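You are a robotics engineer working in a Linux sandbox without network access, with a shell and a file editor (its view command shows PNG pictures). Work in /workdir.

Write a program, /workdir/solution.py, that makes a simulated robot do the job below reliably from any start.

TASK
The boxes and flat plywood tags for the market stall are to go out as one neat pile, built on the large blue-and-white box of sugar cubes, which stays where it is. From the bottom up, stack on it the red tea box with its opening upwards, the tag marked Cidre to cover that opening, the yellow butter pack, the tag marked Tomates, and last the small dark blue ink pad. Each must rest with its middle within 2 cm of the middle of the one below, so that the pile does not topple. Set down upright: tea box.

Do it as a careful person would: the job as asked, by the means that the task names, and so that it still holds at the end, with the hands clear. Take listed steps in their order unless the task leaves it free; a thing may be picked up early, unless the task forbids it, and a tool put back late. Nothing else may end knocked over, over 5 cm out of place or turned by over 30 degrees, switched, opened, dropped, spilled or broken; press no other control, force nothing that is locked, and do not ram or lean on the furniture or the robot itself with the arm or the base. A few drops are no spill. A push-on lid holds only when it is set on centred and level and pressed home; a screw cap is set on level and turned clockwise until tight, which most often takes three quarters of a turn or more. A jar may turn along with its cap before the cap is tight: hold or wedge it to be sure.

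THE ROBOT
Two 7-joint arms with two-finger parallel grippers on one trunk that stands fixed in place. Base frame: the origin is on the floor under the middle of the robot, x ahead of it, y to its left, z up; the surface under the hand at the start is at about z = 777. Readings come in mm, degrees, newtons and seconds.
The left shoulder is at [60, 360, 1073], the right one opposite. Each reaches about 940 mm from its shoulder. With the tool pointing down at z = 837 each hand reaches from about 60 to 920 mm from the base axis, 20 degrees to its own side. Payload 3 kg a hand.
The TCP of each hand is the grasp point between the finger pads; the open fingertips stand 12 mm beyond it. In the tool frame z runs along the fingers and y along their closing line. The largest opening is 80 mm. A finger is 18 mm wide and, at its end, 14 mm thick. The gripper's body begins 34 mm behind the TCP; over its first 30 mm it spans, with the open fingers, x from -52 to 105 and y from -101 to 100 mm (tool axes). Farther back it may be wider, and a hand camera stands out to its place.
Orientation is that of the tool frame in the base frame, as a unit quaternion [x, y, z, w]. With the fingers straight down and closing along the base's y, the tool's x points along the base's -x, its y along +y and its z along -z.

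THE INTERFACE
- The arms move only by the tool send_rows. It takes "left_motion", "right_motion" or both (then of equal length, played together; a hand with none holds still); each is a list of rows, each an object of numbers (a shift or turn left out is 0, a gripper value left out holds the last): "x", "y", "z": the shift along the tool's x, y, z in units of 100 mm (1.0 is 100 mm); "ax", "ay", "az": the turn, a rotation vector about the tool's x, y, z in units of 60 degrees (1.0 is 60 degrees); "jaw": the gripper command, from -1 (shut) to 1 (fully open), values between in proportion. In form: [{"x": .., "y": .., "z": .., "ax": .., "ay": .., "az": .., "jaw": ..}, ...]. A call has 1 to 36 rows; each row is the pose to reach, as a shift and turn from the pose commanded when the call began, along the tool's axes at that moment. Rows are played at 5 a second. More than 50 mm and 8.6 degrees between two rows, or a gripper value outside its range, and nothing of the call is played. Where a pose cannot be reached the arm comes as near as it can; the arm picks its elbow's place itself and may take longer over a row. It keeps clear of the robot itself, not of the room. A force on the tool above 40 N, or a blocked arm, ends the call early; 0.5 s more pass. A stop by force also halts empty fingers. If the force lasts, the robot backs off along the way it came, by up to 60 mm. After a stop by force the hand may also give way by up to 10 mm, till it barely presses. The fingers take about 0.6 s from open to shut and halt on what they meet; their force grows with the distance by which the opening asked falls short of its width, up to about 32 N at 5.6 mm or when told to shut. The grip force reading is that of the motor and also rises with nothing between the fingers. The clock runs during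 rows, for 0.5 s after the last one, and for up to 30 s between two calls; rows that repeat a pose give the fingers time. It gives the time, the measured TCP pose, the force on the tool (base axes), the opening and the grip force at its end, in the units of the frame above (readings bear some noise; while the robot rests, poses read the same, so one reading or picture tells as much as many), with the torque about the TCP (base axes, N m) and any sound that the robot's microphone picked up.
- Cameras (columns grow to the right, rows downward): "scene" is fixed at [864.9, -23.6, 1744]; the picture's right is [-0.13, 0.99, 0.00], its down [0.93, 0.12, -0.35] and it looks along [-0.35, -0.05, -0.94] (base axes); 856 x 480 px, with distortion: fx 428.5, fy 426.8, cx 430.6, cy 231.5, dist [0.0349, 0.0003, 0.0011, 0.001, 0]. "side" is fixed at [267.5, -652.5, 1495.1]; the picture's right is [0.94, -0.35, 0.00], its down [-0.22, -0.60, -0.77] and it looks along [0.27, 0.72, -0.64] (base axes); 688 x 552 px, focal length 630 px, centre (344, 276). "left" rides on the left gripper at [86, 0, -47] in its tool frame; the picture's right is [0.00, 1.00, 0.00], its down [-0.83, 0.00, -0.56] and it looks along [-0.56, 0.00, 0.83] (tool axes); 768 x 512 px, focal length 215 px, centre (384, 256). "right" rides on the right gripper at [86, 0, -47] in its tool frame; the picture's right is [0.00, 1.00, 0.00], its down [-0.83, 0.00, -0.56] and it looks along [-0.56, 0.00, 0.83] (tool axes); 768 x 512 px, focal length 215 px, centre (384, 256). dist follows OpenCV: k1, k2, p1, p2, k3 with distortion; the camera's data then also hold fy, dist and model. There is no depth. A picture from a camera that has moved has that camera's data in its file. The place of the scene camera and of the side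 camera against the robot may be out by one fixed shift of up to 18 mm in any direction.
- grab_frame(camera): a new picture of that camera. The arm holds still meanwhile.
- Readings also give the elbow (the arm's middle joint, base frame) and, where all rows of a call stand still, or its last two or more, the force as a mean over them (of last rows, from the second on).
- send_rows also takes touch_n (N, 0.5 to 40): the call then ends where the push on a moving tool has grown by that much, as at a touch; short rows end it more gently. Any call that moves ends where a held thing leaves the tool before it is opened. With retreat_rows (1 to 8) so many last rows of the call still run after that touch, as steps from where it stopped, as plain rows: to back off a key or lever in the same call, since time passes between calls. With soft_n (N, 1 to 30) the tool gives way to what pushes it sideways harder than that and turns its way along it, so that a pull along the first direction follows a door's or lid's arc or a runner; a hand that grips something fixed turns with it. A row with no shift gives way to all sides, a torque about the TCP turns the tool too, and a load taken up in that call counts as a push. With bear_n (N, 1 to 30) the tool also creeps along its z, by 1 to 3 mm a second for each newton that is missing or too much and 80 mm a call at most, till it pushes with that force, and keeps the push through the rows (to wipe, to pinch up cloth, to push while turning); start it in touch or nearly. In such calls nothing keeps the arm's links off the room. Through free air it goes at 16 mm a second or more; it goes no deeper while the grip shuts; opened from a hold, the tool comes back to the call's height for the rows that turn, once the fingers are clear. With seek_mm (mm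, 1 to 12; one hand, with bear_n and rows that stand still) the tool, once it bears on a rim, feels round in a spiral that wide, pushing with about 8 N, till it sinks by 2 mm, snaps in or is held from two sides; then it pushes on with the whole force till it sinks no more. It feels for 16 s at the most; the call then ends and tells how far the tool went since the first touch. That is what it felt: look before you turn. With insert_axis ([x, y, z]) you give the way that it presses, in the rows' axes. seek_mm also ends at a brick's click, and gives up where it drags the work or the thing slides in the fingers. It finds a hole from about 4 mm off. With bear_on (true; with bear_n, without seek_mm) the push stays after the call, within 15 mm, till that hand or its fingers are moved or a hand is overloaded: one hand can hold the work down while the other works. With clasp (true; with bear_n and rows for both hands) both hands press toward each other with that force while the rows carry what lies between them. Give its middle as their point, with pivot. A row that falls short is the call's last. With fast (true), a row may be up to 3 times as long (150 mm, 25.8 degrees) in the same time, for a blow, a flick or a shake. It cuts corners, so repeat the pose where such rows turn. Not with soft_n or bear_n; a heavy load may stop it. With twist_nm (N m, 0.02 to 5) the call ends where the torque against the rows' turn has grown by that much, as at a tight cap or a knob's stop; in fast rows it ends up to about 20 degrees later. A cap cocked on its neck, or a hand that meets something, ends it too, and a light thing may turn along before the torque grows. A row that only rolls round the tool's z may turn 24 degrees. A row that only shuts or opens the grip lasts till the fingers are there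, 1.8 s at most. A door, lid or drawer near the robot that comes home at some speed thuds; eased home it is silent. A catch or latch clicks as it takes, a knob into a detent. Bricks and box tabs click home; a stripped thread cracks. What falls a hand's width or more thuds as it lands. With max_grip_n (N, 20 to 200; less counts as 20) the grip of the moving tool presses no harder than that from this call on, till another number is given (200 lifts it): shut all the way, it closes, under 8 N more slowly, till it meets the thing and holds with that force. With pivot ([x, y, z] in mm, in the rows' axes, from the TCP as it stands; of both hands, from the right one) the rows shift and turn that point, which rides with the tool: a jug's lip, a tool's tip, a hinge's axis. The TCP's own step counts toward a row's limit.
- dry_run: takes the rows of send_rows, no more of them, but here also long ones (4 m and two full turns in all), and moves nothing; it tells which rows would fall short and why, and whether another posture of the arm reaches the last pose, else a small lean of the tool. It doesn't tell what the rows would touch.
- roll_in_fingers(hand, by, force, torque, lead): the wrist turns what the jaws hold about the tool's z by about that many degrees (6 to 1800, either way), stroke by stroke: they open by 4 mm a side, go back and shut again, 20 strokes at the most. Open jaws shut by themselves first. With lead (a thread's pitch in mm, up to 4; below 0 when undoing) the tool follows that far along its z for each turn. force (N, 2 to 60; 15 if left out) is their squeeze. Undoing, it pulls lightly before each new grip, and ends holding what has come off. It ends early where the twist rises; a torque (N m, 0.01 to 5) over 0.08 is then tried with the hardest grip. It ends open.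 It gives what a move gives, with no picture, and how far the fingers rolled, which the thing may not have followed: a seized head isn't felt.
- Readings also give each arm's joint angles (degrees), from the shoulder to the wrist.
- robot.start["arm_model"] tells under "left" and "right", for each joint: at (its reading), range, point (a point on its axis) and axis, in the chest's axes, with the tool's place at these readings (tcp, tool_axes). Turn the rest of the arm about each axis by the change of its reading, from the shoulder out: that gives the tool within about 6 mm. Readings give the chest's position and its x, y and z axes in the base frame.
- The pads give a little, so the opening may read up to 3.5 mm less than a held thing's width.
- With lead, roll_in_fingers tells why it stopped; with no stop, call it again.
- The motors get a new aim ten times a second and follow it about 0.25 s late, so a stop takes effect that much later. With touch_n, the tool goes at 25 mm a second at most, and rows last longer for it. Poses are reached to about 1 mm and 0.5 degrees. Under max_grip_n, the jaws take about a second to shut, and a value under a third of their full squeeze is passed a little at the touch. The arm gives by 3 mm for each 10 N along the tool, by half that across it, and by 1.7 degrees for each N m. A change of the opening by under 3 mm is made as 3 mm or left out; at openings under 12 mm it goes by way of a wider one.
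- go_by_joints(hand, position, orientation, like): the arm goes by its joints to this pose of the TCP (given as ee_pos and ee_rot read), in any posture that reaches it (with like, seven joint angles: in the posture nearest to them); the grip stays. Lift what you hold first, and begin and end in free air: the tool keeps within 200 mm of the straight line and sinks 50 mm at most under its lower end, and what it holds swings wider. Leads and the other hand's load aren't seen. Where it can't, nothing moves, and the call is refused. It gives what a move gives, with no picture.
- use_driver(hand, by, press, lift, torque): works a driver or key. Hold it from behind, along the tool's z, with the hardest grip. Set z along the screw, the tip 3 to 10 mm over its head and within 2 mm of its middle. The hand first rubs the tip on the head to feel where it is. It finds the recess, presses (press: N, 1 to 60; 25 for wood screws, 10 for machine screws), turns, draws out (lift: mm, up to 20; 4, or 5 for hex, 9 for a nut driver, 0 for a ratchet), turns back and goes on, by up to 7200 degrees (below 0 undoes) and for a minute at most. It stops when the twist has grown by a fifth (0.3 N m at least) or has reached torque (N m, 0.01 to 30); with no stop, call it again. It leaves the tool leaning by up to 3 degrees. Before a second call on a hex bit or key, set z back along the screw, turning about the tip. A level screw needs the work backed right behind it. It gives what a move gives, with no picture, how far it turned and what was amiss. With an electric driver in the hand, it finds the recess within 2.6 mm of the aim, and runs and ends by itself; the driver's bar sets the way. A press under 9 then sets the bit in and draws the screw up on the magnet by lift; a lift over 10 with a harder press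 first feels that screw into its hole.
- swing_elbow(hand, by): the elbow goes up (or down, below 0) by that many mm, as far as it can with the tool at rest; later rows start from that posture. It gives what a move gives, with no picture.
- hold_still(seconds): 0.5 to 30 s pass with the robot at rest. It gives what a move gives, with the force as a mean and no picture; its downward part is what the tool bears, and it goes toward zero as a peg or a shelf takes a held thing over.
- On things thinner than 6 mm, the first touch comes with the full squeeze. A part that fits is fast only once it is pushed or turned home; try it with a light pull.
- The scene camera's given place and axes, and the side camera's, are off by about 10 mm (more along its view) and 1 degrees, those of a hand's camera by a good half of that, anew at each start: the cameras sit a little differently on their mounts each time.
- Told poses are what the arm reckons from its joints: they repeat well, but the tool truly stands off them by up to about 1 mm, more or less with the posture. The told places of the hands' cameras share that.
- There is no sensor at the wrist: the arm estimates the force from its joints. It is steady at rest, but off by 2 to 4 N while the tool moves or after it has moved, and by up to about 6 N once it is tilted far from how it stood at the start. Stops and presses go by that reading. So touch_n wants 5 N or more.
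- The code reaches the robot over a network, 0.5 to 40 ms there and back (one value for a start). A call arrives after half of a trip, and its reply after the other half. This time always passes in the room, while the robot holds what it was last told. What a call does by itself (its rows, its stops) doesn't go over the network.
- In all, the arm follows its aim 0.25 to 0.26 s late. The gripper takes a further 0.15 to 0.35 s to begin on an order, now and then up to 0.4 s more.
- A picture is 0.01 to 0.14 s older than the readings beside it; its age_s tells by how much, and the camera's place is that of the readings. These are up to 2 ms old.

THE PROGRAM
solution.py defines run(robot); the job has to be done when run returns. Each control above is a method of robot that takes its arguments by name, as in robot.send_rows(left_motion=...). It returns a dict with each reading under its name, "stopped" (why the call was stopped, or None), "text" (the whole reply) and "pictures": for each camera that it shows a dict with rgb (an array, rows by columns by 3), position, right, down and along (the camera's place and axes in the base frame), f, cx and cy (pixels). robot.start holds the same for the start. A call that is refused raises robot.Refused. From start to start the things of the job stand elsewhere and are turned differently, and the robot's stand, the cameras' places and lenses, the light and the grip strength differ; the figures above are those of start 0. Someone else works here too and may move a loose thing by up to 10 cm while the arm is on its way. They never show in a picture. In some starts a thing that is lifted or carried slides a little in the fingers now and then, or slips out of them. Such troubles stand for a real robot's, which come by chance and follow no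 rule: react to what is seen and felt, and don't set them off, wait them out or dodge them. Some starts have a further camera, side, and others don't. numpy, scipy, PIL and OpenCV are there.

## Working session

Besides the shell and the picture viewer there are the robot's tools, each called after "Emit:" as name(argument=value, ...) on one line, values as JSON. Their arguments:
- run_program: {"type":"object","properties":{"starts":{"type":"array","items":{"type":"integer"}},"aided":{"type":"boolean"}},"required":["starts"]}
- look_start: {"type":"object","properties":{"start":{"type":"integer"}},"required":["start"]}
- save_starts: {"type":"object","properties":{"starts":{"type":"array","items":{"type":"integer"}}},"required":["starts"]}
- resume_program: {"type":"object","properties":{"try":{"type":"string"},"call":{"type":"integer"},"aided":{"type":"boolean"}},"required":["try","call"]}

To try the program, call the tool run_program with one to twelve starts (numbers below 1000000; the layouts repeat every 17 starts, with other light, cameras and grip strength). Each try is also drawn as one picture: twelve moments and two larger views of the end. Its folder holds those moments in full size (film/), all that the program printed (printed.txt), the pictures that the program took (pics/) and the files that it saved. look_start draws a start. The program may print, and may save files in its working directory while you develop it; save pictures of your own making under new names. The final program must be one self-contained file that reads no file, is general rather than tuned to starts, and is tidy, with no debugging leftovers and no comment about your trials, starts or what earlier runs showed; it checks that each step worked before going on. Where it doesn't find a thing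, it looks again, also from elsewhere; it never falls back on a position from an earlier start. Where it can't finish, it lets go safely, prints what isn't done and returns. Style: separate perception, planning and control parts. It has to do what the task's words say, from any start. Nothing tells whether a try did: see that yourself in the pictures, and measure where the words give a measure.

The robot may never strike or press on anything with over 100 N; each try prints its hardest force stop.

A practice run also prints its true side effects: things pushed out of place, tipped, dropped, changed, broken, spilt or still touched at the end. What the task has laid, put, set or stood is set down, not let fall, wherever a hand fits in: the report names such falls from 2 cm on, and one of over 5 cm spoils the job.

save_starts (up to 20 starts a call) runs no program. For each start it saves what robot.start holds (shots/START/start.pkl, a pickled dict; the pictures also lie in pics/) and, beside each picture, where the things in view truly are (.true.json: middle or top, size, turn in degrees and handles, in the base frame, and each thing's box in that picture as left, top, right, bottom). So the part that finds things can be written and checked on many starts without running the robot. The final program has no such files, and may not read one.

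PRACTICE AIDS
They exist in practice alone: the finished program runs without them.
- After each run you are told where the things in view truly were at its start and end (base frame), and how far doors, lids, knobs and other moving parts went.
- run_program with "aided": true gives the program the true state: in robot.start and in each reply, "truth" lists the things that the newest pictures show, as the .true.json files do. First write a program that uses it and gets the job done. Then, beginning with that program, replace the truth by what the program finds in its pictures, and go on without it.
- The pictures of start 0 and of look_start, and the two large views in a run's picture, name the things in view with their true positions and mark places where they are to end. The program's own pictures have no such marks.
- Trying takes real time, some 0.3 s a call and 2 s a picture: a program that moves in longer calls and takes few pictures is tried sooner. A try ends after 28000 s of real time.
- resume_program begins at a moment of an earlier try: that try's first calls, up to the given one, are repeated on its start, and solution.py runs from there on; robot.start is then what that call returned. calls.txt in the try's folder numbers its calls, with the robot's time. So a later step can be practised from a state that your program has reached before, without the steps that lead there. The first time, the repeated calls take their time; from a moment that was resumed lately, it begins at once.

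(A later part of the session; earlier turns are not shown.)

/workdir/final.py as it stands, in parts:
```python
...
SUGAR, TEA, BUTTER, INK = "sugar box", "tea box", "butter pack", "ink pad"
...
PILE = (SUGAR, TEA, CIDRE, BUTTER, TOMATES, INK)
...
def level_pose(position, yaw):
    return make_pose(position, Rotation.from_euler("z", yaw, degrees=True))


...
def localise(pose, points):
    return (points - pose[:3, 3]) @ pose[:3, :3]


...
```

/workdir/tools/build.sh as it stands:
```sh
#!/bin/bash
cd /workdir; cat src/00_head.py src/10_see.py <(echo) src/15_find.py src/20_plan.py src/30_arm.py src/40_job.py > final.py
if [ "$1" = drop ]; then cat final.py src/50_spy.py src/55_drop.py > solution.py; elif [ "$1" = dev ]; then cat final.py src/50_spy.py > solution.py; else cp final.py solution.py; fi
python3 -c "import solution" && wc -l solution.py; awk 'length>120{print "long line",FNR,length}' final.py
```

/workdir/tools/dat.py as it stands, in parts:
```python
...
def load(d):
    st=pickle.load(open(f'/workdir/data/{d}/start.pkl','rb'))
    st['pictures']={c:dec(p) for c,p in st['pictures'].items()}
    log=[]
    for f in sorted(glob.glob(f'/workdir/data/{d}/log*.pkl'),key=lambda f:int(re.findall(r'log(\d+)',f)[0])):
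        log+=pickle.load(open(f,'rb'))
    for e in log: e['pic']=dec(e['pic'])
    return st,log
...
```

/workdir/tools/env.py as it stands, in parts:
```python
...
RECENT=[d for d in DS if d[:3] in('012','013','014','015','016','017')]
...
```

```bash
cd /workdir && cat src/50_spy.py src/55_drop.py tools/env.py tools/ed.py tools/sum.sh tools/keep.sh; ls; ls data | tail -40; df -h . | tail -1
```

```text
# ---- development only ----
import pickle, time, inspect, traceback
LOG=[]; G={}
np.set_printoptions(suppress=True,linewidth=200)
def _tb(t):
    c=np.array(t['centre']); c[2]=np.mean(t['foot_top_z']); return Box(level_pose(c,t['yaw']),np.array(t['size']))
def _cmp(name,b):
    T=[t for t in G['spy'].truth or [] if 'size' in t and (t['name']==name or ('tag' in t['name'] and name in TAGS))]
    s='at %s yaw %.0f tilt %.0f'%(b.centre.round(),b.yaw,b.tilt)
    if not T: return s+' (no truth)'
    t=min(T,key=lambda t:np.linalg.norm(_tb(t).centre-b.centre)); e=localise(_tb(t).pose,b.centre)
    return s+' err %s %.1f ttilt %s%s'%(e.round(1),wrap(b.yaw-t['yaw'],180),t['tilt'],' BIGERR' if np.linalg.norm(e)>8 else '')
def _sc(sc): return dict(things={n:(b.pose,b.size,LOOKS[n].index(b.look)) for n,b in sc.things.items()},outline=sc.outline,floor=sc.floor)
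class Spy:
    def __init__(s,robot): s._r=robot; s.start=robot.start; s.Refused=robot.Refused; s.n=0; s.last=robot.start; s.truth=robot.start.get('truth'); s.at={}
    def __getattr__(s,k):
        f=getattr(s._r,k)
        def g(**kw):
            o=f(**kw); s.n+=1
            if 'time_s' in o and 'left_ee_pos' in o: s.last=o
            if k=='send_rows':
                side='left' if 'left_motion' in kw else 'right'
                print(f"   #{s.n} t={o['time_s']} {side[0]} n={len(kw[side+'_motion'])} {o[side+'_ee_pos']} F={o[side+'_wrist_force']} w={o[side+'_grip_width']} g={o[side+'_grip_force']}",(o['stopped'] or '')[:70],o.get('heard') or '')
            if k=='dry_run' and 'every' not in o['text']: print('  dry',o['text'][:200])
            if k=='grab_frame':
                s.truth=o.get('truth'); job=G['job']
                note='/'.join(f.function for f in inspect.stack()[2:6] if f.function in vars(Job))
                for t in s.truth or []:
                    if t['name'] in PILE:
                        n=t['name']
                        if n in s.at and np.linalg.norm(np.subtract(t['centre'],s.at[n][0]))>4 and (n!=G.get('cur') and n!=s.at[n][1] or 'reach_for' in note): print('  !! MOVED',n,s.at[n][0],'->',t['centre'],note)
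                        s.at[n]=(t['centre'],G.get('cur'))
                c=kw['camera']; p=dict(o['pictures'][c]); p['rgb']=cv2.imencode('.png',p['rgb'])[1]
                LOG.append(dict(n=s.n,cam=c,pic=p,truth=s.truth,note=f"{G.get('cur')}:{note}",scene=_sc(job.scene),cams={k:(a.camera.mount,a.camera.white) for k,a in job.arms.items()},read={a:b for a,b in s.last.items() if a not in('pictures','text','truth')}))
            return o
        return g
def _wrap(owner,name,after):
    f=owner[name] if isinstance(owner,dict) else getattr(owner,name)
    def g(*a,**k):
        t0=time.process_time(); r=f(*a,**k); after(r,time.process_time()-t0,*a); return r
    owner.__setitem__(name,g) if isinstance(owner,dict) else setattr(owner,name,g)
def _name(b): return next(n for n in ([G['cur']] if G.get('cur') else [])+list(PILE) if b.look in LOOKS[n])
def _s(s): return 'sup %.2f ov %.2f merit %.2f'%(s.support,s.overlap,s.merit)
_wrap(globals(),'find',lambda r,t,v,*a:print('  FIND #%d'%G['spy'].n,_name(r.thing),len(v),'views',_s(r),_cmp(_name(r.thing),r.thing),r.thing.size.round(),'%.1fs'%t))
_wrap(globals(),'track',lambda r,t,v,g,f,*a:print('  TRACK #%d'%G['spy'].n,_name(r.thing),'held' if f is PINCHED else len(v),_s(r),'gap %.1f %.1f'%pose_gap(g.pose,r.thing.pose),_cmp(_name(r.thing),r.thing)))
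_wrap(globals(),'lettering_aspect',lambda r,t,v,tag,sc:print('  LETTER',r,tag.centre.round()))
_wrap(globals(),'map_counter',lambda r,t,v,m:print('  COUNTER',len(v),'views',round(r.floor,1),[x['foot_top_z'][0] for x in G['spy'].truth or [] if x['name']==SUGAR],'%.1fs'%t))
_wrap(Job,'map_clutter',lambda r,t,job,v:print('  CLUTTER #%d'%G['spy'].n,len(job.scene.clutter),'%.1fs'%t))
_wrap(Arm,'lower',lambda r,t,a,p:print('  LOWER early %.1f'%(a.pose-p)[2,3]))
def _plan(m,t,job,_):
    if m is None: return print('NO PLAN')
    G['cur']=m.name; box=job.scene.things[m.name]
    print('PLAN #%d'%G['spy'].n,m.name,'PUSH' if m.pushing else 'STACK' if is_stacked(job.scene.with_thing(m.name,box.at(m.goal)),m.name,5) else 'REMOVE',m.side,'cost %.1f'%m.cost,'grip',localise(box.pose,m.start[:3,3]).round(),np.round(tool_angles(m.start)),np.round(tool_angles(m.end)),'by',(m.goal-box.pose)[:3,3].round(),round(m.opening),'%.1fs'%t)
_wrap(Job,'choose',_plan)
_accept=Job.accept
def _acc(job,name,s,w):
    if w<.5: print('  CONFIRM',name,_s(s),'gap %.1f %.1f'%pose_gap(job.scene.things[name].pose,s.thing.pose),_cmp(name,s.thing))
    return _accept(job,name,s,w)
Job.accept=_acc
_wrap(Job,'__init__',lambda r,t,job,robot:G.update(job=job))
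_run=run
def run(robot):
    G['spy']=Spy(robot)
    try: _run(G['spy'])
    except Exception: print('CRASH',traceback.format_exc())
    st=dict(robot.start); st['pictures']={c:{**p,'rgb':cv2.imencode('.png',p['rgb'])[1]} for c,p in st['pictures'].items()}
    st['clutter']=G['job'].scene.clutter; st['scene']=_sc(G['job'].scene)
    pickle.dump(st,open('start.pkl','wb'))
    for i in range(0,len(LOG),20): pickle.dump(LOG[i:i+20],open(f'log{i//20}.pkl','wb'))
    print('\n'*3+' '*2500)
# ---- development only: let go near the pile, to exercise the recovery ----
_travel=Job.travel; DROPPED={}
def _drop_travel(job,arm,goal,opening=None):
    name=G.get('cur')
    if 'rng' not in G: G['rng']=np.random.default_rng(int(abs(sum(G['spy'].start['left_ee_pos']))*10))
    if arm.load is not None and name not in DROPPED and np.linalg.norm(goal[:2,3]-job.scene.things[SUGAR].centre[:2])<50:
        DROPPED[name]=1
        if G['rng'].random()<0.6:
            d=G['rng'].uniform(25,130)
            poses=interpolate(arm.aim,plan_route(arm.reach,arm.aim,goal,job.scene,arm.load),8)
            poses=list(itertools.takewhile(lambda p:np.linalg.norm(p[:2,3]-goal[:2,3])>d,poses))
            if poses:
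                arm.move(poses,30); arm.set_opening(80); arm.robot.hold_still(seconds=1)
                raise Setback('INJECTED drop at %s'%localise(job.scene.things[SUGAR].pose,arm.held.centre).round())
    _travel(job,arm,goal,opening)
Job.travel=_drop_travel
exec(open('/workdir/tools/caltest.py').read().replace("__name__=='__main__'","0"))
DS=[d for d in sorted(os.listdir('/workdir/data')) if d!='008_start21' and 'start' in d]
def tthings(truth):
    out={}; tags=[t for t in truth if 'tag' in t['name']]
    for t in truth:
        n=t['name']
        if 'tag' in n and len(tags)==2: n=TAGS[tags.index(t)]
        if n in PILE or 'tag' in n: out[n]=tbox(t)
    return out
def survey_truth(log):
    T={}
    for e in log:
        if 'survey' in e['note']: T.update({k:v for k,v in tthings(e['truth']).items() if k in PILE})
    return T
def ready(d):
    st,log,cams,P=prep(d); T=survey_truth(log); V=[e['v'] for e in log if 'survey' in e['note']]
    mid=np.mean([b.centre for b in T.values()],0); z=counter_height(P); O=counter_outline(V,mid,z)
    balance_white(V,Grid(O.mean(0)*0+mid[:2],200,5),z)
    return log,V,T,Scene({},np.empty((0,3)),O,z)
def err(b,t):
    e=localise(t.pose,b.centre); return '[%5.1f %5.1f %5.1f] yaw %5.1f tilt %4.1f'%(*e,wrap(b.yaw-t.yaw,180),b.tilt)
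def show(cl,b,t=None,scope=1.5,w=450,h=300,tint=False):
    v=cl.view; P=np.clip(v.project(b.corners),0,(768,460)); c=(P.min(0)+P.max(0))/2; k=min(w/(np.ptp(P[:,0])*1.3+9),h/(np.ptp(P[:,1])*1.3+9))
    A=np.array([[k,0,w/2-k*c[0]],[0,k,h/2-k*c[1]]]); f=lambda p:p@A[:,:2].T+A[:,2]
    src=np.uint8(np.clip(v.rgb/v.camera.white*120,0,255))[...,::-1].copy()
    if tint: src=cv2.merge([np.uint8(cl.tint*255)]*2+[np.uint8(255-cl.open*255)])
    im=cv2.warpAffine(src,A,(w,h),flags=cv2.INTER_CUBIC)
    for bb,col in [(t,(255,255,0)),(b,(0,255,0))]:
        if bb is None: continue
        px=v.project(transform(bb.pose,cl.look.vertices*bb.size)); Q=np.clip(f(px),-9000,9000)
        for i,j in border(cl.look.faces,px)|border(cl.look.tinted_faces,px): cv2.line(im,tuple(np.int32(Q[i]*16)),tuple(np.int32(Q[j]*16)),col,1,cv2.LINE_AA,4)
    _,_,p,s=cl.edges(b,scope)
    for q,w_ in zip(f(p),s): cv2.circle(im,tuple(np.int32(q*16)),28,(255,0,255) if w_>.1 else (0,0,255),-1,cv2.LINE_AA,4)
    return im
def th(n,b): return Thing(b.pose,np.array(b.size,float),LOOKS[n][0])
def ways(n,size=None):
    t=Thing(np.eye(4),np.array(ROUGH_SIZE[n],float) if size is None else size,LOOKS[n][0]); return [t.lying_as(l) for l in LOOKS[n]]
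def plot_scene(sc,V,others=(),k=1.9,px=385):
    g=Grid(np.mean([b.centre for b in sc.things.values()],0)+[30,20,0],px*k/2*1.15,k*1.15)
    S=np.array([v.from_above(v.rgb,g,sc.floor+1) for v in V]).astype(np.float32); M=np.array([v.from_above(v.unmasked,g,sc.floor+1) for v in V]); S[M==0]=np.nan
    im=np.uint8(np.clip(np.nan_to_num(np.nanmedian(S,0)),0,255))[...,::-1].copy(); f=lambda p:np.int32(((p[...,:2]-g.origin)/g.step).round())
    for p in sc.clutter: cv2.circle(im,tuple(f(p)),1,tuple(int(c) for c in JET[int(min((p[2]-sc.floor)*2+30,255))]),-1)
    cv2.polylines(im,[f(sc.outline)],True,(0,255,0))
    for b in sc.things.values(): cv2.polylines(im,[f(b.corners[[0,2,6,4]])],True,(0,255,0))
    for b in others: cv2.polylines(im,[f(b.corners[[0,2,6,4]])],True,(255,255,255))
    return im[:px,:px]
JET=cv2.applyColorMap(np.arange(256,dtype=np.uint8)[None],cv2.COLORMAP_JET)[0]
def cached(d):
    import pickle
    C=pickle.load(open('/workdir/data/cache.pkl','rb'))[d]
    L=pickle.load(open(f'/workdir/data/{d}/log0.pkl','rb')); cams={k:Camera(*c) for k,c in C['cams'].items()}
    L=[e for e in L if 'survey' in e['note'] and e['cam'] in SIDES]
    for e in L: e['pic']=dec(e['pic'])
    V=[mkview(e,cams) for e in L]
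    O={}
    for e in L:
        for t in e['truth']:
            if 'size' in t and any(k in t['name'] for k in('peg','stamp','ashtray')): O[(t['name'],)+tuple(np.round(np.array(t['centre'])/15))]=tbox(t)
    return V,Scene({n:Thing(p,s,LOOKS[n][0]) for n,(p,s) in C['things'].items()},np.empty((0,3)),C['outline'],C['floor']),O
def ctx(e):
    cams={k:Camera(*c) for k,c in e['cams'].items()}; s=e['scene']
    return mkview(e,cams),Scene({n:Thing(p,z,LOOKS[n][i]) for n,(p,z,i) in s['things'].items()},np.empty((0,3)),s['outline'],s['floor'])
RECENT=[d for d in DS if d[:3] in('012','013','014','015','016','017')]
def logged_survey(d):
    st,log=load(d); E=[e for e in log if e['scene']['things']][0]; sc=ctx([e for e in log if len(e['scene']['things'])==6][0])[1]; V=[]
    for e in log[:10]: e['cams']=E['cams']; V.append(ctx(e)[0])
    return log,V,sc
H,S,F,P,A,J,SPY=['/workdir/src/'+n for n in('00_head.py','10_see.py','15_find.py','20_plan.py','30_arm.py','40_job.py','50_spy.py')]
def sub(f,a,b):
    s=open(f).read(); assert s.count(a)==1,(f,s.count(a),a); open(f,'w').write(s.replace(a,b))
def between(f,a,z,b):
    s=open(f).read(); assert s.count(a)==1,(f,s.count(a),a); i=s.index(a); j=s.index(z,i+1) if z else len(s); open(f,'w').write(s[:i]+b+s[j:])
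#!/bin/bash
cd /workdir; tools/keep.sh
for d in runs/$1_start*; do echo "== ${d#runs/} plans: $(grep '^PLAN' $d/printed.txt | awk '{printf "%s%s ", substr($3=="tag"?$4:$3,1,3), $5=="STACK"?"":"/"$5}')"; grep 'Setback\|BIGERR\|MOVED\|dry\|CRASH\|crack\|NO PLAN\|Not stacked\|Stopping\|not found' $d/printed.txt | sed 's/; the commanded.*//; s/stopped in row//; s/Setback with the/SB/' | cut -c1-140 | head -${2:-12}; done
#!/bin/bash
for d in /workdir/runs/*_start*; do n=$(basename $d); if [ -f $d/log0.pkl ] && [ ! -d /workdir/data/$n ]; then mkdir /workdir/data/$n; mv $d/*.pkl /workdir/data/$n/; fi; done
data
final.py
pics
runs
shots
solution.py
src
src_bak1
src_bak2
src_bak3
src_bak4
start0
tools
viz
013_start69
013_start72
013_start74
014_start67
014_start69
014_start75
014_start76
014_start77
014_start78
014_start79
014_start80
014_start81
014_start82
014_start83
014_start85
015_start86
015_start87
015_start88
015_start89
015_start90
015_start91
015_start92
015_start93
015_start94
015_start95
015_start96
015_start97
016_start100
016_start101
016_start102
016_start103
016_start104
016_start105
016_start107
016_start97
016_start98
016_start99
cache.pkl
hand.pkl
scenes.pkl
/dev/vda        252G  8.2G   73G  11% /
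```

```bash
cd /workdir && tools/build.sh && ls runs/016_start98 && grep -n 'NO PLAN\|^PLAN\|Setback' runs/016_start98/printed.txt | cut -c1-220 | head -40
```

```text
1846 solution.py
calls.txt
film
film.png
pics
printed.txt
solution.py
54:PLAN #94 tea box STACK left cost 4.5 grip [-22.   0.  31.] [-1.  0.] [-7.  0.] by [ -25. -138.   51.] 80 1.0s
70:Setback with the tea box: the sugar box does not show where it should be
82:PLAN #127 tea box STACK left cost 5.6 grip [33.  0. 23.] [-1.  0.] [-8.  0.] by [ -25. -139.   51.] 80 1.2s
106:PLAN #149 tag Cidre STACK left cost 1.5 grip [ 8.  0. 12.] [-1. -6.] [-7. -6.] by [297. 150. 131.] 80 0.1s
127:PLAN #168 butter pack STACK left cost 0.1 grip [ 0.  0. -1.] [-1.  0.] [-7.  0.] by [  9. 326. 134.] 73 0.1s
138:Setback with the butter pack: INJECTED drop at [ -9. 101. 164.]
153:NO PLAN
165:NO PLAN
166:PLAN #213 butter pack PUSH left cost 6.1 grip [-80.  -0.  -1.] [86.  0.] [86.  0.] by [-100.    6.    0.] 0 4.4s
171:Setback with the butter pack: the hand met something on its way down
183:NO PLAN
195:NO PLAN
196:PLAN #249 butter pack PUSH left cost 6.7 grip [-153.  -36.    1.] [86. 24.] [86. 24.] by [-98. -19.   0.] 0 4.2s
198:Setback with the butter pack: stopped in row 12 (left hand): the force on the tool passed its limit at 134 N (the readings are from after the stop); the commanded pose is now the measured one
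210:NO PLAN
222:NO PLAN
223:PLAN #282 butter pack PUSH left cost 6.7 grip [-80.   0.  -1.] [86.  0.] [86.  0.] by [-100.    7.    0.] 0 4.4s
228:Setback with the butter pack: the hand met something on its way down
240:NO PLAN
252:NO PLAN
253:PLAN #318 butter pack PUSH left cost 7.3 grip [-153.  -36.    1.] [86. 24.] [86. 24.] by [-98. -19.   0.] 0 3.9s
255:Setback with the butter pack: stopped in row 12 (left hand): the force on the tool passed its limit at 142 N (the readings are from after the stop); the commanded pose is now the measured one
267:NO PLAN
279:NO PLAN
280:PLAN #351 butter pack PUSH left cost 9.7 grip [-80.  -0.  -1.] [86.  0.] [86.  0.] by [-100.    7.    0.] 0 4.7s
285:Setback with the butter pack: the hand met something on its way down
297:NO PLAN
309:NO PLAN
310:PLAN #387 butter pack PUSH left cost 10.3 grip [-153.  -36.    1.] [86. 24.] [86. 24.] by [-98. -19.   0.] 0 3.7s
312:Setback with the butter pack: stopped in row 12 (left hand): the force on the tool passed its limit at 160 N (the readings are from after the stop); the commanded pose is now the measured one
324:NO PLAN
336:NO PLAN
337:PLAN #420 butter pack PUSH left cost 13.3 grip [-153.  -36.    1.] [86. 24.] [86. 24.] by [-98. -19.   0.] 0 3.7s
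339:Setback with the butter pack: stopped in row 12 (left hand): the force on the tool passed its limit at 133 N (the readings are from after the stop); the commanded pose is now the measured one
351:NO PLAN
363:NO PLAN
364:PLAN #453 butter pack PUSH left cost 12.7 grip [-80.   0.  -1.] [86.  0.] [86.  0.] by [-100.    7.    0.] 0 4.2s
369:Setback with the butter pack: the hand met something on its way down
381:NO PLAN
393:NO PLAN
```

```bash
cd /workdir && cat tools/caltest.py | head -60; cat tools/mc.py; ls runs | tail -30
```

```text
import sys,time; sys.path.insert(0,'/workdir/tools')
from dat import *; from mont import mont
exec(open('src/00_head.py').read()+open('src/10_see.py').read()+open('src/15_find.py').read())
np.set_printoptions(suppress=True,linewidth=160)
def mkview(e,cams):
    r=e['read']; c=e['cam']
    return View(e['pic'],cams[c],make_pose(r[c+'_ee_pos'],Rotation.from_quat(r[c+'_ee_rot'])),r[c+'_grip_width'])
def tbox(t):
    c=np.array(t['centre']); c[2]=np.mean(t['foot_top_z']); return Box(level_pose(c,t['yaw']),np.array(t['size']))
def draw(im,v,b,col,k=1):
    P=v.project(b.corners)
    for i in range(8):
        for j in(1,2,4):
            if not i&j and abs(P).max()<3000: cv2.line(im,tuple(np.int32(((P[i]+.5)*k-.5)*16)),tuple(np.int32(((P[i|j]+.5)*k-.5)*16)),col,1,cv2.LINE_AA,4)
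if __name__=='__main__':
  ims=[]
  for d in sys.argv[1:]:
    st,log=load(d); cams={s:Camera(np.eye(4),np.ones(3)) for s in SIDES}
    S=[e for e in log if 'survey' in e['note']]
    views=[mkview(e,cams) for e in S]
    T=[t for t in st['truth'] if 'size' in t and any(k in t['name'] for k in('tag','box','butter','ink'))]
    mid=np.mean([t['centre'] for t in T],0); z=T[0]['foot_top_z'][0]
    t0=time.time(); P=calibrate(views,mid,777.); print(d,time.time()-t0,len(P),'z hist',np.histogram(P[:,2]-z,np.arange(-5.5,7))[0])
    im=views[0].rgb[...,::-1].copy(); im[views[0].unmasked()==0]//=2
    for p in views[0].project(P[abs(P[:,2]-z)<2.5]): cv2.circle(im,tuple(np.int32(p)),2,(0,255,0),-1)
    ims.append(im)
    e=[e for e in log if e['note']=='tag Tomates:hover'][0]; v=mkview(e,cams); im=v.rgb[...,::-1].copy(); im[v.unmasked()==0]//=2
    for t in e['truth']:
        if 'size' in t: draw(im,v,tbox(t),(0,255,0))
    ims.append(im)
  mont(ims,'viz/m.png',2,768)
import os
def prep(d):
    st,log=load(d); cams={s:Camera(np.eye(4),np.ones(3)) for s in SIDES}
    log=[e for e in log if e['cam'] in SIDES]
    for e in log: e['v']=mkview(e,cams)
    f=f'/workdir/data/{d}/cal.pkl'
    T=[t for e in log[:10] for t in e['truth'] if 'size' in t and any(k in t['name'] for k in('tag','box','butter','ink'))]
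    if not os.path.exists(f):
        P=calibrate([e['v'] for e in log if 'survey' in e['note']],np.mean([t['centre'] for t in T],0),777.)
        pickle.dump(({s:c.mount for s,c in cams.items()},P),open(f,'wb'))
    M,P=pickle.load(open(f,'rb'))
    for s in SIDES: cams[s].mount=M[s]
    return st,log,cams,P
def crop(v,b,extra=(),w=450,h=300,img=None):
    P=v.project(b.corners); c=(P.min(0)+P.max(0))/2; k=min(w/(np.ptp(P[:,0])*1.3),h/(np.ptp(P[:,1])*1.3))
    A=np.array([[k,0,w/2-k*c[0]],[0,k,h/2-k*c[1]]])
    im=cv2.warpAffine(v.rgb[...,::-1].copy() if img is None else img,A,(w,h),flags=cv2.INTER_CUBIC)
    for bb,col in [(b,(0,255,0)),*extra]:
        Q=v.project(bb.corners)@A[:,:2].T+A[:,2]
        for i in range(8):
            for j in(1,2,4):
                if not i&j and abs(Q).max()<3000: cv2.line(im,tuple(np.int32(Q[i]*16)),tuple(np.int32(Q[i|j]*16)),col,1,cv2.LINE_AA,4)
    return im
exec(open('/workdir/tools/plantest.py').read().split('def sim')[0])
SC=pickle.load(open('data/scenes.pkl','rb')); NS=sorted(SC,key=lambda n:n%17); ONE=list({n%17:n for n in NS}.values())
def seen_scene(n):
    S,st=SC[n]
    class R: start=st
    return Scene({k:Box(p,z) for k,(p,z,_) in S['things'].items()},S['clutter'],S['outline'],S['floor']),[Arm(R,k).reach for k in SIDES]
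def kind(scene,m): return 'push' if m.pushing else 'stack' if is_stacked(scene.with_thing(m.name,scene.things[m.name].at(m.goal)),m.name,5) else 'move'
def sim(scene,reaches,until=None,stop_before=None):
    out=[]
    for n in range(14):
        U=unstacked(scene)
        if not U or (until and until not in U) or U[0]==stop_before: return scene,out,True
        t=time.time(); m=next(plan_next(scene,reaches),None)
        if m is None: return scene,out+['NOPLAN'],False
        b=scene.things[m.name]; k=kind(scene,m); nm=m.name.split()[m.name in TAGS][:3]
        out.append(f"{nm}{'' if k=='stack' else '/'+k+str(round(b.at(m.goal).offset_from(b)))}:{m.side[0]} c{m.cost:.0f} g{localise(b.pose,m.start[:3,3])[0]:.0f} l{tool_angles(m.start)[1]:.0f}"+(f" {time.time()-t:.0f}s" if time.time()-t>4 else ''))
        g=b.at(m.goal)
        if k!='stack': g=g.at(level_pose((*g.centre[:2],scene.floor+g.size[2]/2),g.yaw))
        if b.tilt>5:
            while footprint_room(g,scene.things[SUGAR].points)<1: g=g.at(shifted(g.pose,2*b.levelled().parting(scene.things[SUGAR])[1][:2]+unit(g.centre-scene.things[SUGAR].centre)[:2]))
        scene=scene.with_thing(m.name,g)
    return scene,out,False
if __name__=='__main__':
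  if sys.argv[1]=='all':
    for s in NS: print(s%17,s,' | '.join(sim(*seen_scene(s))[1]).replace('-0 ','0 ').replace(' g0','').replace(' l0',''))
  elif sys.argv[1]=='new':
    rng=np.random.default_rng(int(sys.argv[2])); TS=[true_scene(s)[0] for s in range(17)]; ok=tot=0
    fr=lambda sc:level_pose((0,0,0),np.median([wrap(sc.things[n].yaw,180) for n in PILE[1:]]))
    for it in range(int(sys.argv[3])):
        s=ONE[rng.integers(len(ONE))]; sc,R=seen_scene(s); F=fr(sc); T=sc.things; sc=sc.without(*PILE)
        for n in PILE:
            for _ in range(999):
                o=TS[rng.integers(17)]; c=transform(F,localise(fr(o),o.things[n].centre))[:2]+rng.normal(size=2)*30
                g=T[n].at(level_pose((*c,T[n].centre[2]),T[n].yaw if n!=SUGAR else rng.uniform(0,180)))
                if footprint_room(g,sc.obstacles())>10 and sc.depth(g.centre)>40 and 190<min(np.linalg.norm(c-r.shoulder[:2]) for r in R)<903: break
            sc=sc.with_thing(n,g)
        _,out,good=sim(sc,R); ok+=good; tot+=1
        if not good: pickle.dump((s,unstacked(_)[0],{k:(b.pose,b.size) for k,b in _.things.items()}),open(f'/tmp/fail_new_{sys.argv[2]}_{it}.pkl','wb'))
        if not good or len(out)>8: print(it,s,[round(min(np.linalg.norm(sc.things[n].centre[:2]-r.shoulder[:2]) for r in R)) for n in PILE],' | '.join(out),flush=True)
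    print(ok,tot)
  else:
    rng=np.random.default_rng(int(sys.argv[2])); ok=tot=0
    for s in ONE:
        sc0,R=seen_scene(s)
        for name in (CIDRE,BUTTER,TOMATES,INK):
            sc0,_,good=sim(sc0,R,stop_before=name); b=sc0.things[name]; su=sc0.things[SUGAR]
            if sys.argv[1]=='lean' and name==BUTTER or rng.random()<.4: continue
            near=lambda g:unit((g.centre-su.centre)[:2])@unit((b.centre-su.centre)[:2])>.5
            for _ in range(1500):
                if sys.argv[1]=='flat':
                    g=b.at(level_pose((*su.centre[:2]+rng.uniform(-150,150,2),sc0.floor+b.size[2]/2),rng.uniform(0,180)))
                    if near(g) and 0<footprint_room(g,sc0.obstacles(name)) and footprint_room(g,su.points)<15: break
                else:
                    face=rng.integers(4); half=su.size[face%2]/2; ax=rng.integers(2); L=b.size[ax]; a=rng.uniform(35,80); sn,cs=np.sin(np.radians(a)),np.cos(np.radians(a))
                    foot=min(L*cs,su.size[2]*cs/sn)
                    p=level_pose((*su.centre[:2],sc0.floor),su.yaw+90*face)@make_pose((half+foot-L/2*cs+b.size[2]/2*sn,rng.uniform(-1,1)*su.size[1-face%2]/2,L/2*sn+b.size[2]/2*cs),Rotation.from_euler('y',a,degrees=True))@level_pose((0,0,0),90*ax)
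                    g=b.at(p)
                    if near(g) and g.distance(sc0.obstacles(name)).min()>-1: break
            if sc0.depth(g.centre)<20: continue
            sc=sc0.with_thing(name,g).extended([g.centre[:2]]); _,out,good=sim(sc,R,until=name); tot+=1; ok+=good
            if not good: pickle.dump((s,name,{k:(b.pose,b.size) for k,b in _.things.items()}),open(f'/tmp/fail_{sys.argv[1]}_{s}_{name[-3:]}.pkl','wb'))
            if not good or len(out)>3: print(s,name,localise(su.pose,g.centre).round(),round(wrap(g.yaw-su.yaw,180)),round(g.tilt),'depth %.0f'%sc.depth(g.centre),'dist',[round(np.linalg.norm(g.centre[:2]-r.shoulder[:2])) for r in R],' | '.join(out),flush=True)
    print(ok,tot)
014_start77
014_start78
014_start79
014_start80
014_start81
014_start82
014_start83
014_start85
015_start86
015_start87
015_start88
015_start89
015_start90
015_start91
015_start92
015_start93
015_start94
015_start95
015_start96
015_start97
016_start100
016_start101
016_start102
016_start103
016_start104
016_start105
016_start107
016_start97
016_start98
016_start99
```

Emit:
run_program(starts=[108,109])

```text
start 108: the program ran to its end; ended at 309 s after 240 calls; force stops 0; side effects: none; picture: runs/017_start108/film.png
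truly, at the start (base frame, mm): tea box middle [740.0, 121.0, 810.0], turned -42.0 degrees; sugar box middle [789.0, -92.0, 798.0], turned -130.0 degrees; plywood crate tag middle [570.0, -2.0, 773.0], turned -42.0 degrees; butter pack middle [664.0, -156.0, 791.0], turned -42.0 degrees; plywood crate tag middle [627.0, 78.0, 773.0], turned -42.0 degrees; ink pad middle [534.0, -58.0, 778.0], turned -42.0 degrees; sink light switch middle [884.0, -405.0, 1112.0], turned to -0.0 degrees (shut 0.0, open 50.0); brown door handle middle [747.0, -591.0, 1043.0], turned to -0.0 degrees (shut 0.0, open 35.0); clothes peg jaw middle [787.0, 303.0, 776.0], turned to -0.0 degrees (shut 0.0, open 17.0); clothes peg middle [795.0, 307.0, 776.0], turned -62.0 degrees; clothes peg jaw middle [786.0, 364.0, 776.0], turned to -0.0 degrees (shut 0.0, open 17.0); clothes peg middle [788.0, 373.0, 776.0], turned -12.0 degrees; clothes peg middle [818.0, 261.0, 776.0], turned 33.0 degrees; clothes peg jaw middle [822.0, 253.0, 776.0], turned to -0.0 degrees (shut 0.0, open 17.0); clothes peg jaw middle [856.0, 354.0, 776.0], turned to -0.0 degrees (shut 0.0, open 17.0); clothes peg middle [861.0, 361.0, 776.0], turned -32.0 degrees
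truly, at the end (base frame, mm): tea box middle [789.0, -92.0, 864.0], turned 5.0 degrees; sugar box middle [789.0, -92.0, 798.0], turned -130.0 degrees; plywood crate tag middle [790.0, -92.0, 904.0], turned 5.0 degrees; butter pack middle [790.0, -92.0, 926.0], turned 5.0 degrees; plywood crate tag middle [791.0, -91.0, 947.0], turned 5.0 degrees; ink pad middle [791.0, -90.0, 956.0], turned 5.0 degrees; brown door handle middle [747.0, -591.0, 1043.0], turned to -0.0 degrees (shut 0.0, open 35.0)
truly, parts that move: sink light switch turns from 0 (shut) to 50 (open) degrees: -0 at the start, -0 to -0 on the way, -0 at the end; brown door handle turns from 0 (shut) to 35 (open) degrees: -0 at the start, -0 to -0 on the way, -0 at the end; clothes peg jaw turns from 0 (shut) to 17 (open) degrees: -0 at the start, -0 to -0 on the way, -0 at the end; clothes peg jaw turns from 0 (shut) to 17 (open) degrees: -0 at the start, -0 to -0 on the way, -0 at the end; clothes peg jaw turns from 0 (shut) to 17 (open) degrees: -0 at the start, -0 to -0 on the way, -0 at the end; clothes peg jaw turns from 0 (shut) to 17 (open) degrees: -0 at the start, -0 to -0 on the way, -0 at the end; clothes peg jaw turns from 0 (shut) to 17 (open) degrees: -0 at the start, -0 to -0 on the way, -0 at the end; brown door turns from 0 (shut) to 92 (open) degrees: 0 at the start, 0 to 0 on the way, 0 at the end
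Setback with the butter pack: the push met resistance
Setback with the ink pad: the ink pad does not show where it should be
The pile stands.

start 109: the program ran to its end; ended at 224 s after 194 calls; force stops 0; side effects: none; picture: runs/017_start109/film.png
truly, at the start (base frame, mm): tea box middle [875.0, 115.0, 808.0], turned -40.0 degrees; sugar box middle [714.0, -79.0, 796.0], turned -34.0 degrees; plywood crate tag middle [665.0, 168.0, 770.0], turned -40.0 degrees; butter pack middle [700.0, -253.0, 789.0], turned -40.0 degrees; plywood crate tag middle [552.0, 211.0, 770.0], turned -40.0 degrees; ink pad middle [576.0, -132.0, 776.0], turned -40.0 degrees; clothes peg jaw middle [733.0, 262.0, 774.0], turned to -0.0 degrees (shut 0.0, open 17.0); clothes peg middle [742.0, 266.0, 774.0], turned -60.0 degrees; clothes peg jaw middle [731.0, 323.0, 774.0], turned to -0.0 degrees (shut 0.0, open 17.0); clothes peg middle [733.0, 332.0, 774.0], turned -10.0 degrees; clothes peg middle [767.0, 221.0, 774.0], turned 35.0 degrees; clothes peg jaw middle [772.0, 213.0, 774.0], turned to -0.0 degrees (shut 0.0, open 17.0); clothes peg jaw middle [801.0, 316.0, 774.0], turned to -0.0 degrees (shut 0.0, open 17.0); clothes peg middle [806.0, 323.0, 774.0], turned -30.0 degrees; brown door handle middle [654.0, -615.0, 1041.0], turned to -0.0 degrees (shut 0.0, open 35.0); ashtray middle [780.0, -369.0, 813.0], turned -40.0 degrees
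truly, at the end (base frame, mm): tea box middle [715.0, -79.0, 862.0], turned -35.0 degrees; sugar box middle [714.0, -79.0, 796.0], turned -34.0 degrees; plywood crate tag middle [716.0, -79.0, 902.0], turned -34.0 degrees; butter pack middle [715.0, -77.0, 924.0], turned -34.0 degrees; plywood crate tag middle [716.0, -77.0, 945.0], turned -34.0 degrees; ink pad middle [717.0, -77.0, 954.0], turned -34.0 degrees; brown door handle middle [654.0, -615.0, 1041.0], turned to -0.0 degrees (shut 0.0, open 35.0)
truly, parts that move: clothes peg jaw turns from 0 (shut) to 17 (open) degrees: -0 at the start, -0 to -0 on the way, -0 at the end; clothes peg jaw turns from 0 (shut) to 17 (open) degrees: -0 at the start, -0 to -0 on the way, -0 at the end; clothes peg jaw turns from 0 (shut) to 17 (open) degrees: -0 at the start, -0 to -0 on the way, -0 at the end; clothes peg jaw turns from 0 (shut) to 17 (open) degrees: -0 at the start, -0 to -0 on the way, -0 at the end; brown door handle turns from 0 (shut) to 35 (open) degrees: -0 at the start, -0 to -0 on the way, -0 at the end; clothes peg jaw turns from 0 (shut) to 17 (open) degrees: -0 at the start, -0 to -0 on the way, -0 at the end; brown door turns from 0 (shut) to 92 (open) degrees: 0 at the start, 0 to 0 on the way, 0 at the end
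The pile stands.
```

View /workdir/runs/016_start98/film.png

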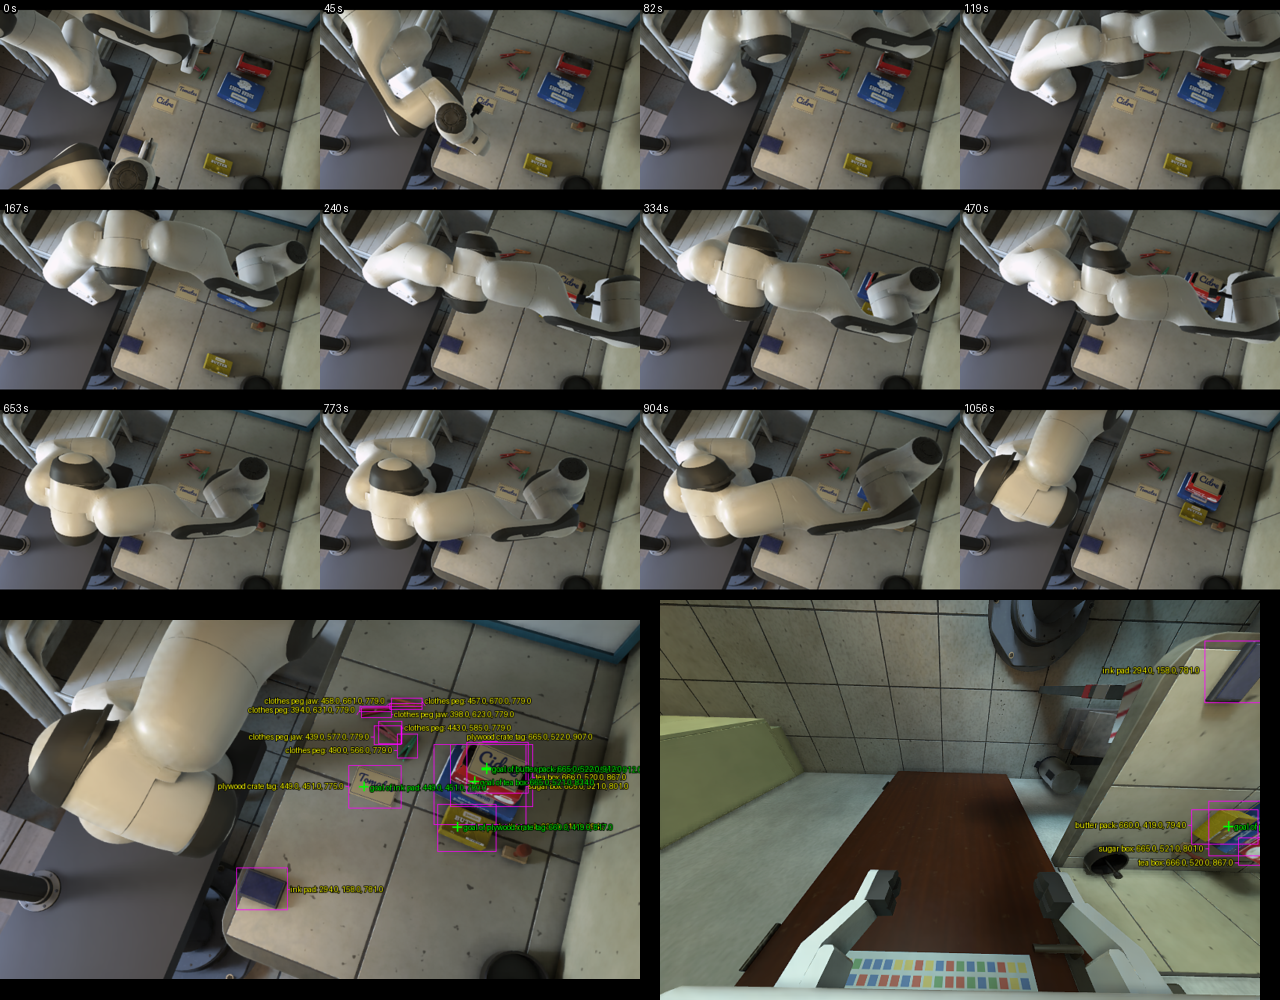

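```bash
cd /workdir && cat > /tmp/wall.py <<'E'
exec(open('/workdir/tools/env.py').read())
import pickle,json,glob
im=np.zeros((900,1400,3),np.uint8)
f=lambda p:np.int32(np.c_[700-p[:,1],450-p[:,0]])
rows=[]
for d in RECENT:
    try:
        st=pickle.load(open(f'data/{d}/start.pkl','rb')); L=pickle.load(open(f'data/{d}/log0.pkl','rb'))
    except Exception as e: continue
    T={}
    for e in L[:12]:
        for t in e['truth'] or []: T.setdefault(t['name'],t)
    for t in st['truth']: T[t['name']]=t
    ash=T.get('ashtray'); sw=T.get('sink light switch')
    E=[e for e in L if e['scene']['things']]
    if not ash or not E: continue
    O=E[0]['scene']['outline']; F=level_pose((*ash['centre'][:2],0),ash['yaw'])
    o=localise(F,np.c_[O,np.zeros(len(O))])
    cv2.polylines(im,[f(o-[-200,300,0])],True,tuple(int(c) for c in np.random.randint(80,255,3)))
    cv2.circle(im,tuple(f(localise(F,np.zeros((1,3)))-[-200,300,0])[0]),4,(255,255,255),-1)
    for n,t in T.items():
        if 'centre' in t: cv2.circle(im,tuple(f(localise(F,np.array([t['centre']]))-[-200,300,0])[0]),3,(255,100,0) if n==SUGAR else (0,255,0) if n in PILE or 'tag' in n else (0,0,255),-1)
    print(d,ash['yaw'],'far',o[:,0].max().round(),'switch',localise(F,np.array(sw['centre'])).round() if sw else None,'sugar',localise(F,np.array(T[SUGAR]['centre'])).round(), ash['centre'] if '98' in d else '')
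cv2.imwrite('viz/m.png',im); print(T.keys())
E
python3 /tmp/wall.py | tail -50; grep -n -B2 'passed its limit at 1[0-9][0-9]' runs/016_start98/printed.txt | grep '#' | grep -v PLAN| cut -c1-150 | head -20
```

```text
012_start54 -47.0 far 99.0 switch None sugar [-404.   74.  798.] 
012_start55 5.0 far 90.0 switch [  40.  -41. 1127.] sugar [-278.  107.  813.] 
012_start56 -46.0 far 88.0 switch [  40.  -40. 1125.] sugar [-298.  244.  811.] 
012_start57 -42.0 far 91.0 switch [  40.  -40. 1112.] sugar [-240.  130.  798.] 
012_start59 -45.0 far 85.0 switch [  40.  -40. 1111.] sugar [-259.  141.  797.] 
013_start58 -40.0 far 96.0 switch [  40.  -40. 1110.] sugar [-237.  180.  796.] 
013_start60 -4.0 far 89.0 switch None sugar [-249.  144.  813.] 
013_start61 -3.0 far 94.0 switch [  40.  -40. 1127.] sugar [-361.  260.  813.] 
013_start62 -5.0 far 91.0 switch [  40.  -40. 1110.] sugar [-222.   70.  796.] 
013_start63 6.0 far 95.0 switch None sugar [-239.   80.  815.] 
013_start64 -1.0 far 94.0 switch None sugar [-163.  370.  801.] 
013_start65 -38.0 far 101.0 switch [  40.  -40. 1127.] sugar [-227.  109.  812.] 
013_start66 -3.0 far 88.0 switch [  40.  -40. 1118.] sugar [-267.  348.  804.] 
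013_start67 -38.0 far 103.0 switch None sugar [-207.  333.  796.] 
013_start69 -5.0 far 82.0 switch [  41.  -40. 1112.] sugar [-540.  345.  798.] 
013_start72 5.0 far 90.0 switch None sugar [-278.  107.  813.] 
014_start67 -38.0 far 104.0 switch None sugar [-207.  333.  796.] 
014_start69 -5.0 far 84.0 switch [  41.  -40. 1112.] sugar [-540.  345.  798.] 
014_start75 -40.0 far 86.0 switch [  40.  -40. 1110.] sugar [-237.  180.  796.] 
014_start76 -45.0 far 88.0 switch [  40.  -40. 1111.] sugar [-259.  141.  797.] 
014_start77 -4.0 far 83.0 switch [  41.  -39. 1127.] sugar [-249.  144.  813.] 
014_start78 -3.0 far 93.0 switch [  40.  -40. 1127.] sugar [-361.  260.  813.] 
014_start79 -5.0 far 90.0 switch [  40.  -41. 1110.] sugar [-222.   69.  796.] 
014_start80 6.0 far 87.0 switch [  40.  -40. 1129.] sugar [-239.   80.  815.] 
014_start81 -1.0 far 89.0 switch [  40.  -40. 1115.] sugar [-163.  370.  801.] 
014_start82 -38.0 far 89.0 switch None sugar [-227.  109.  812.] 
014_start83 -3.0 far 85.0 switch [  40.  -40. 1118.] sugar [-267.  348.  804.] 
014_start85 -49.0 far 89.0 switch None sugar [-317.  224.  804.] 
015_start86 -5.0 far 83.0 switch None sugar [-540.  345.  798.] 
015_start87 -44.0 far 88.0 switch None sugar [-289.  137.  796.] 
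015_start88 -47.0 far 88.0 switch [  40.  -40. 1112.] sugar [-404.   74.  798.] 
015_start89 5.0 far 87.0 switch None sugar [-278.  107.  813.] 
015_start90 -46.0 far 88.0 switch [  40.  -40. 1125.] sugar [-298.  244.  811.] 
015_start92 -40.0 far 101.0 switch [  40.  -40. 1110.] sugar [-236.  179.  796.] 
015_start93 -45.0 far 100.0 switch None sugar [-259.  141.  797.] 
015_start94 -4.0 far 86.0 switch None sugar [-249.  144.  813.] 
015_start95 -3.0 far 97.0 switch [  40.  -40. 1127.] sugar [-361.  260.  813.] 
015_start96 -5.0 far 98.0 switch [  40.  -40. 1110.] sugar [-222.   70.  796.] 
015_start97 6.0 far 88.0 switch None sugar [-239.   80.  815.] 
016_start100 -3.0 far 82.0 switch [  40.  -40. 1118.] sugar [-267.  348.  804.] 
016_start101 -38.0 far 92.0 switch None sugar [-207.  333.  796.] 
016_start102 -49.0 far 96.0 switch [  41.  -40. 1118.] sugar [-317.  224.  804.] 
016_start103 -5.0 far 86.0 switch [  41.  -40. 1112.] sugar [-540.  345.  798.] 
016_start104 -44.0 far 88.0 switch None sugar [-289.  137.  796.] 
016_start105 -47.0 far 94.0 switch [  40.  -40. 1112.] sugar [-404.   74.  798.] 
016_start107 -46.0 far 102.0 switch None sugar [-298.  244.  811.] 
016_start97 6.0 far 86.0 switch None sugar [-239.   80.  815.] 
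016_start98 -1.0 far 91.0 switch [  40.  -40. 1115.] sugar [-163.  370.  801.] [822.0, 148.0, 818.0]
016_start99 -38.0 far 93.0 switch [  40.  -40. 1127.] sugar [-227.  109.  812.] 
dict_keys(['tea box', 'sugar box', 'plywood crate tag', 'butter pack', 'ink pad', 'clothes peg jaw', 'clothes peg', 'brown door handle', 'sink light switch', 'date stamp', 'ashtray'])
197-   #250 t=271.3 l n=13 [807.8, 444.1, 941.6] F=[-1.8, -1.3, -1.4] w=0.0 g=0.7 stopped in row 12 (left hand): the force on the tool passed its limi
254-   #319 t=358.6 l n=13 [808.0, 442.5, 941.3] F=[-1.9, 0.7, -0.8] w=0.0 g=0.0 stopped in row 12 (left hand): the force on the tool passed its limit
311-   #388 t=444.8 l n=13 [807.5, 446.0, 942.0] F=[-2.0, -0.9, -1.7] w=0.3 g=0.1 stopped in row 12 (left hand): the force on the tool passed its limi
338-   #421 t=486.0 l n=13 [807.9, 446.5, 941.5] F=[-0.5, -0.2, -0.8] w=0.0 g=0.1 stopped in row 12 (left hand): the force on the tool passed its limi
395-   #490 t=572.6 l n=13 [807.9, 445.0, 940.0] F=[-4.9, 0.2, 0.1] w=15.4 g=1.1 stopped in row 12 (left hand): the force on the tool passed its limit
422-   #523 t=614.5 l n=13 [807.4, 445.6, 940.8] F=[-1.7, -1.1, -0.4] w=0.0 g=0.0 stopped in row 12 (left hand): the force on the tool passed its limi
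449-   #556 t=655.3 l n=13 [807.4, 442.0, 942.8] F=[-1.3, -1.1, -2.6] w=6.3 g=0.1 stopped in row 12 (left hand): the force on the tool passed its limi
503-   #622 t=735.8 l n=13 [807.7, 444.1, 940.3] F=[-3.1, 0.5, -1.2] w=0.0 g=0.1 stopped in row 12 (left hand): the force on the tool passed its limit
530-   #655 t=775.9 l n=13 [807.6, 444.3, 940.7] F=[-2.0, -0.2, -2.1] w=15.0 g=2.6 stopped in row 12 (left hand): the force on the tool passed its lim
```

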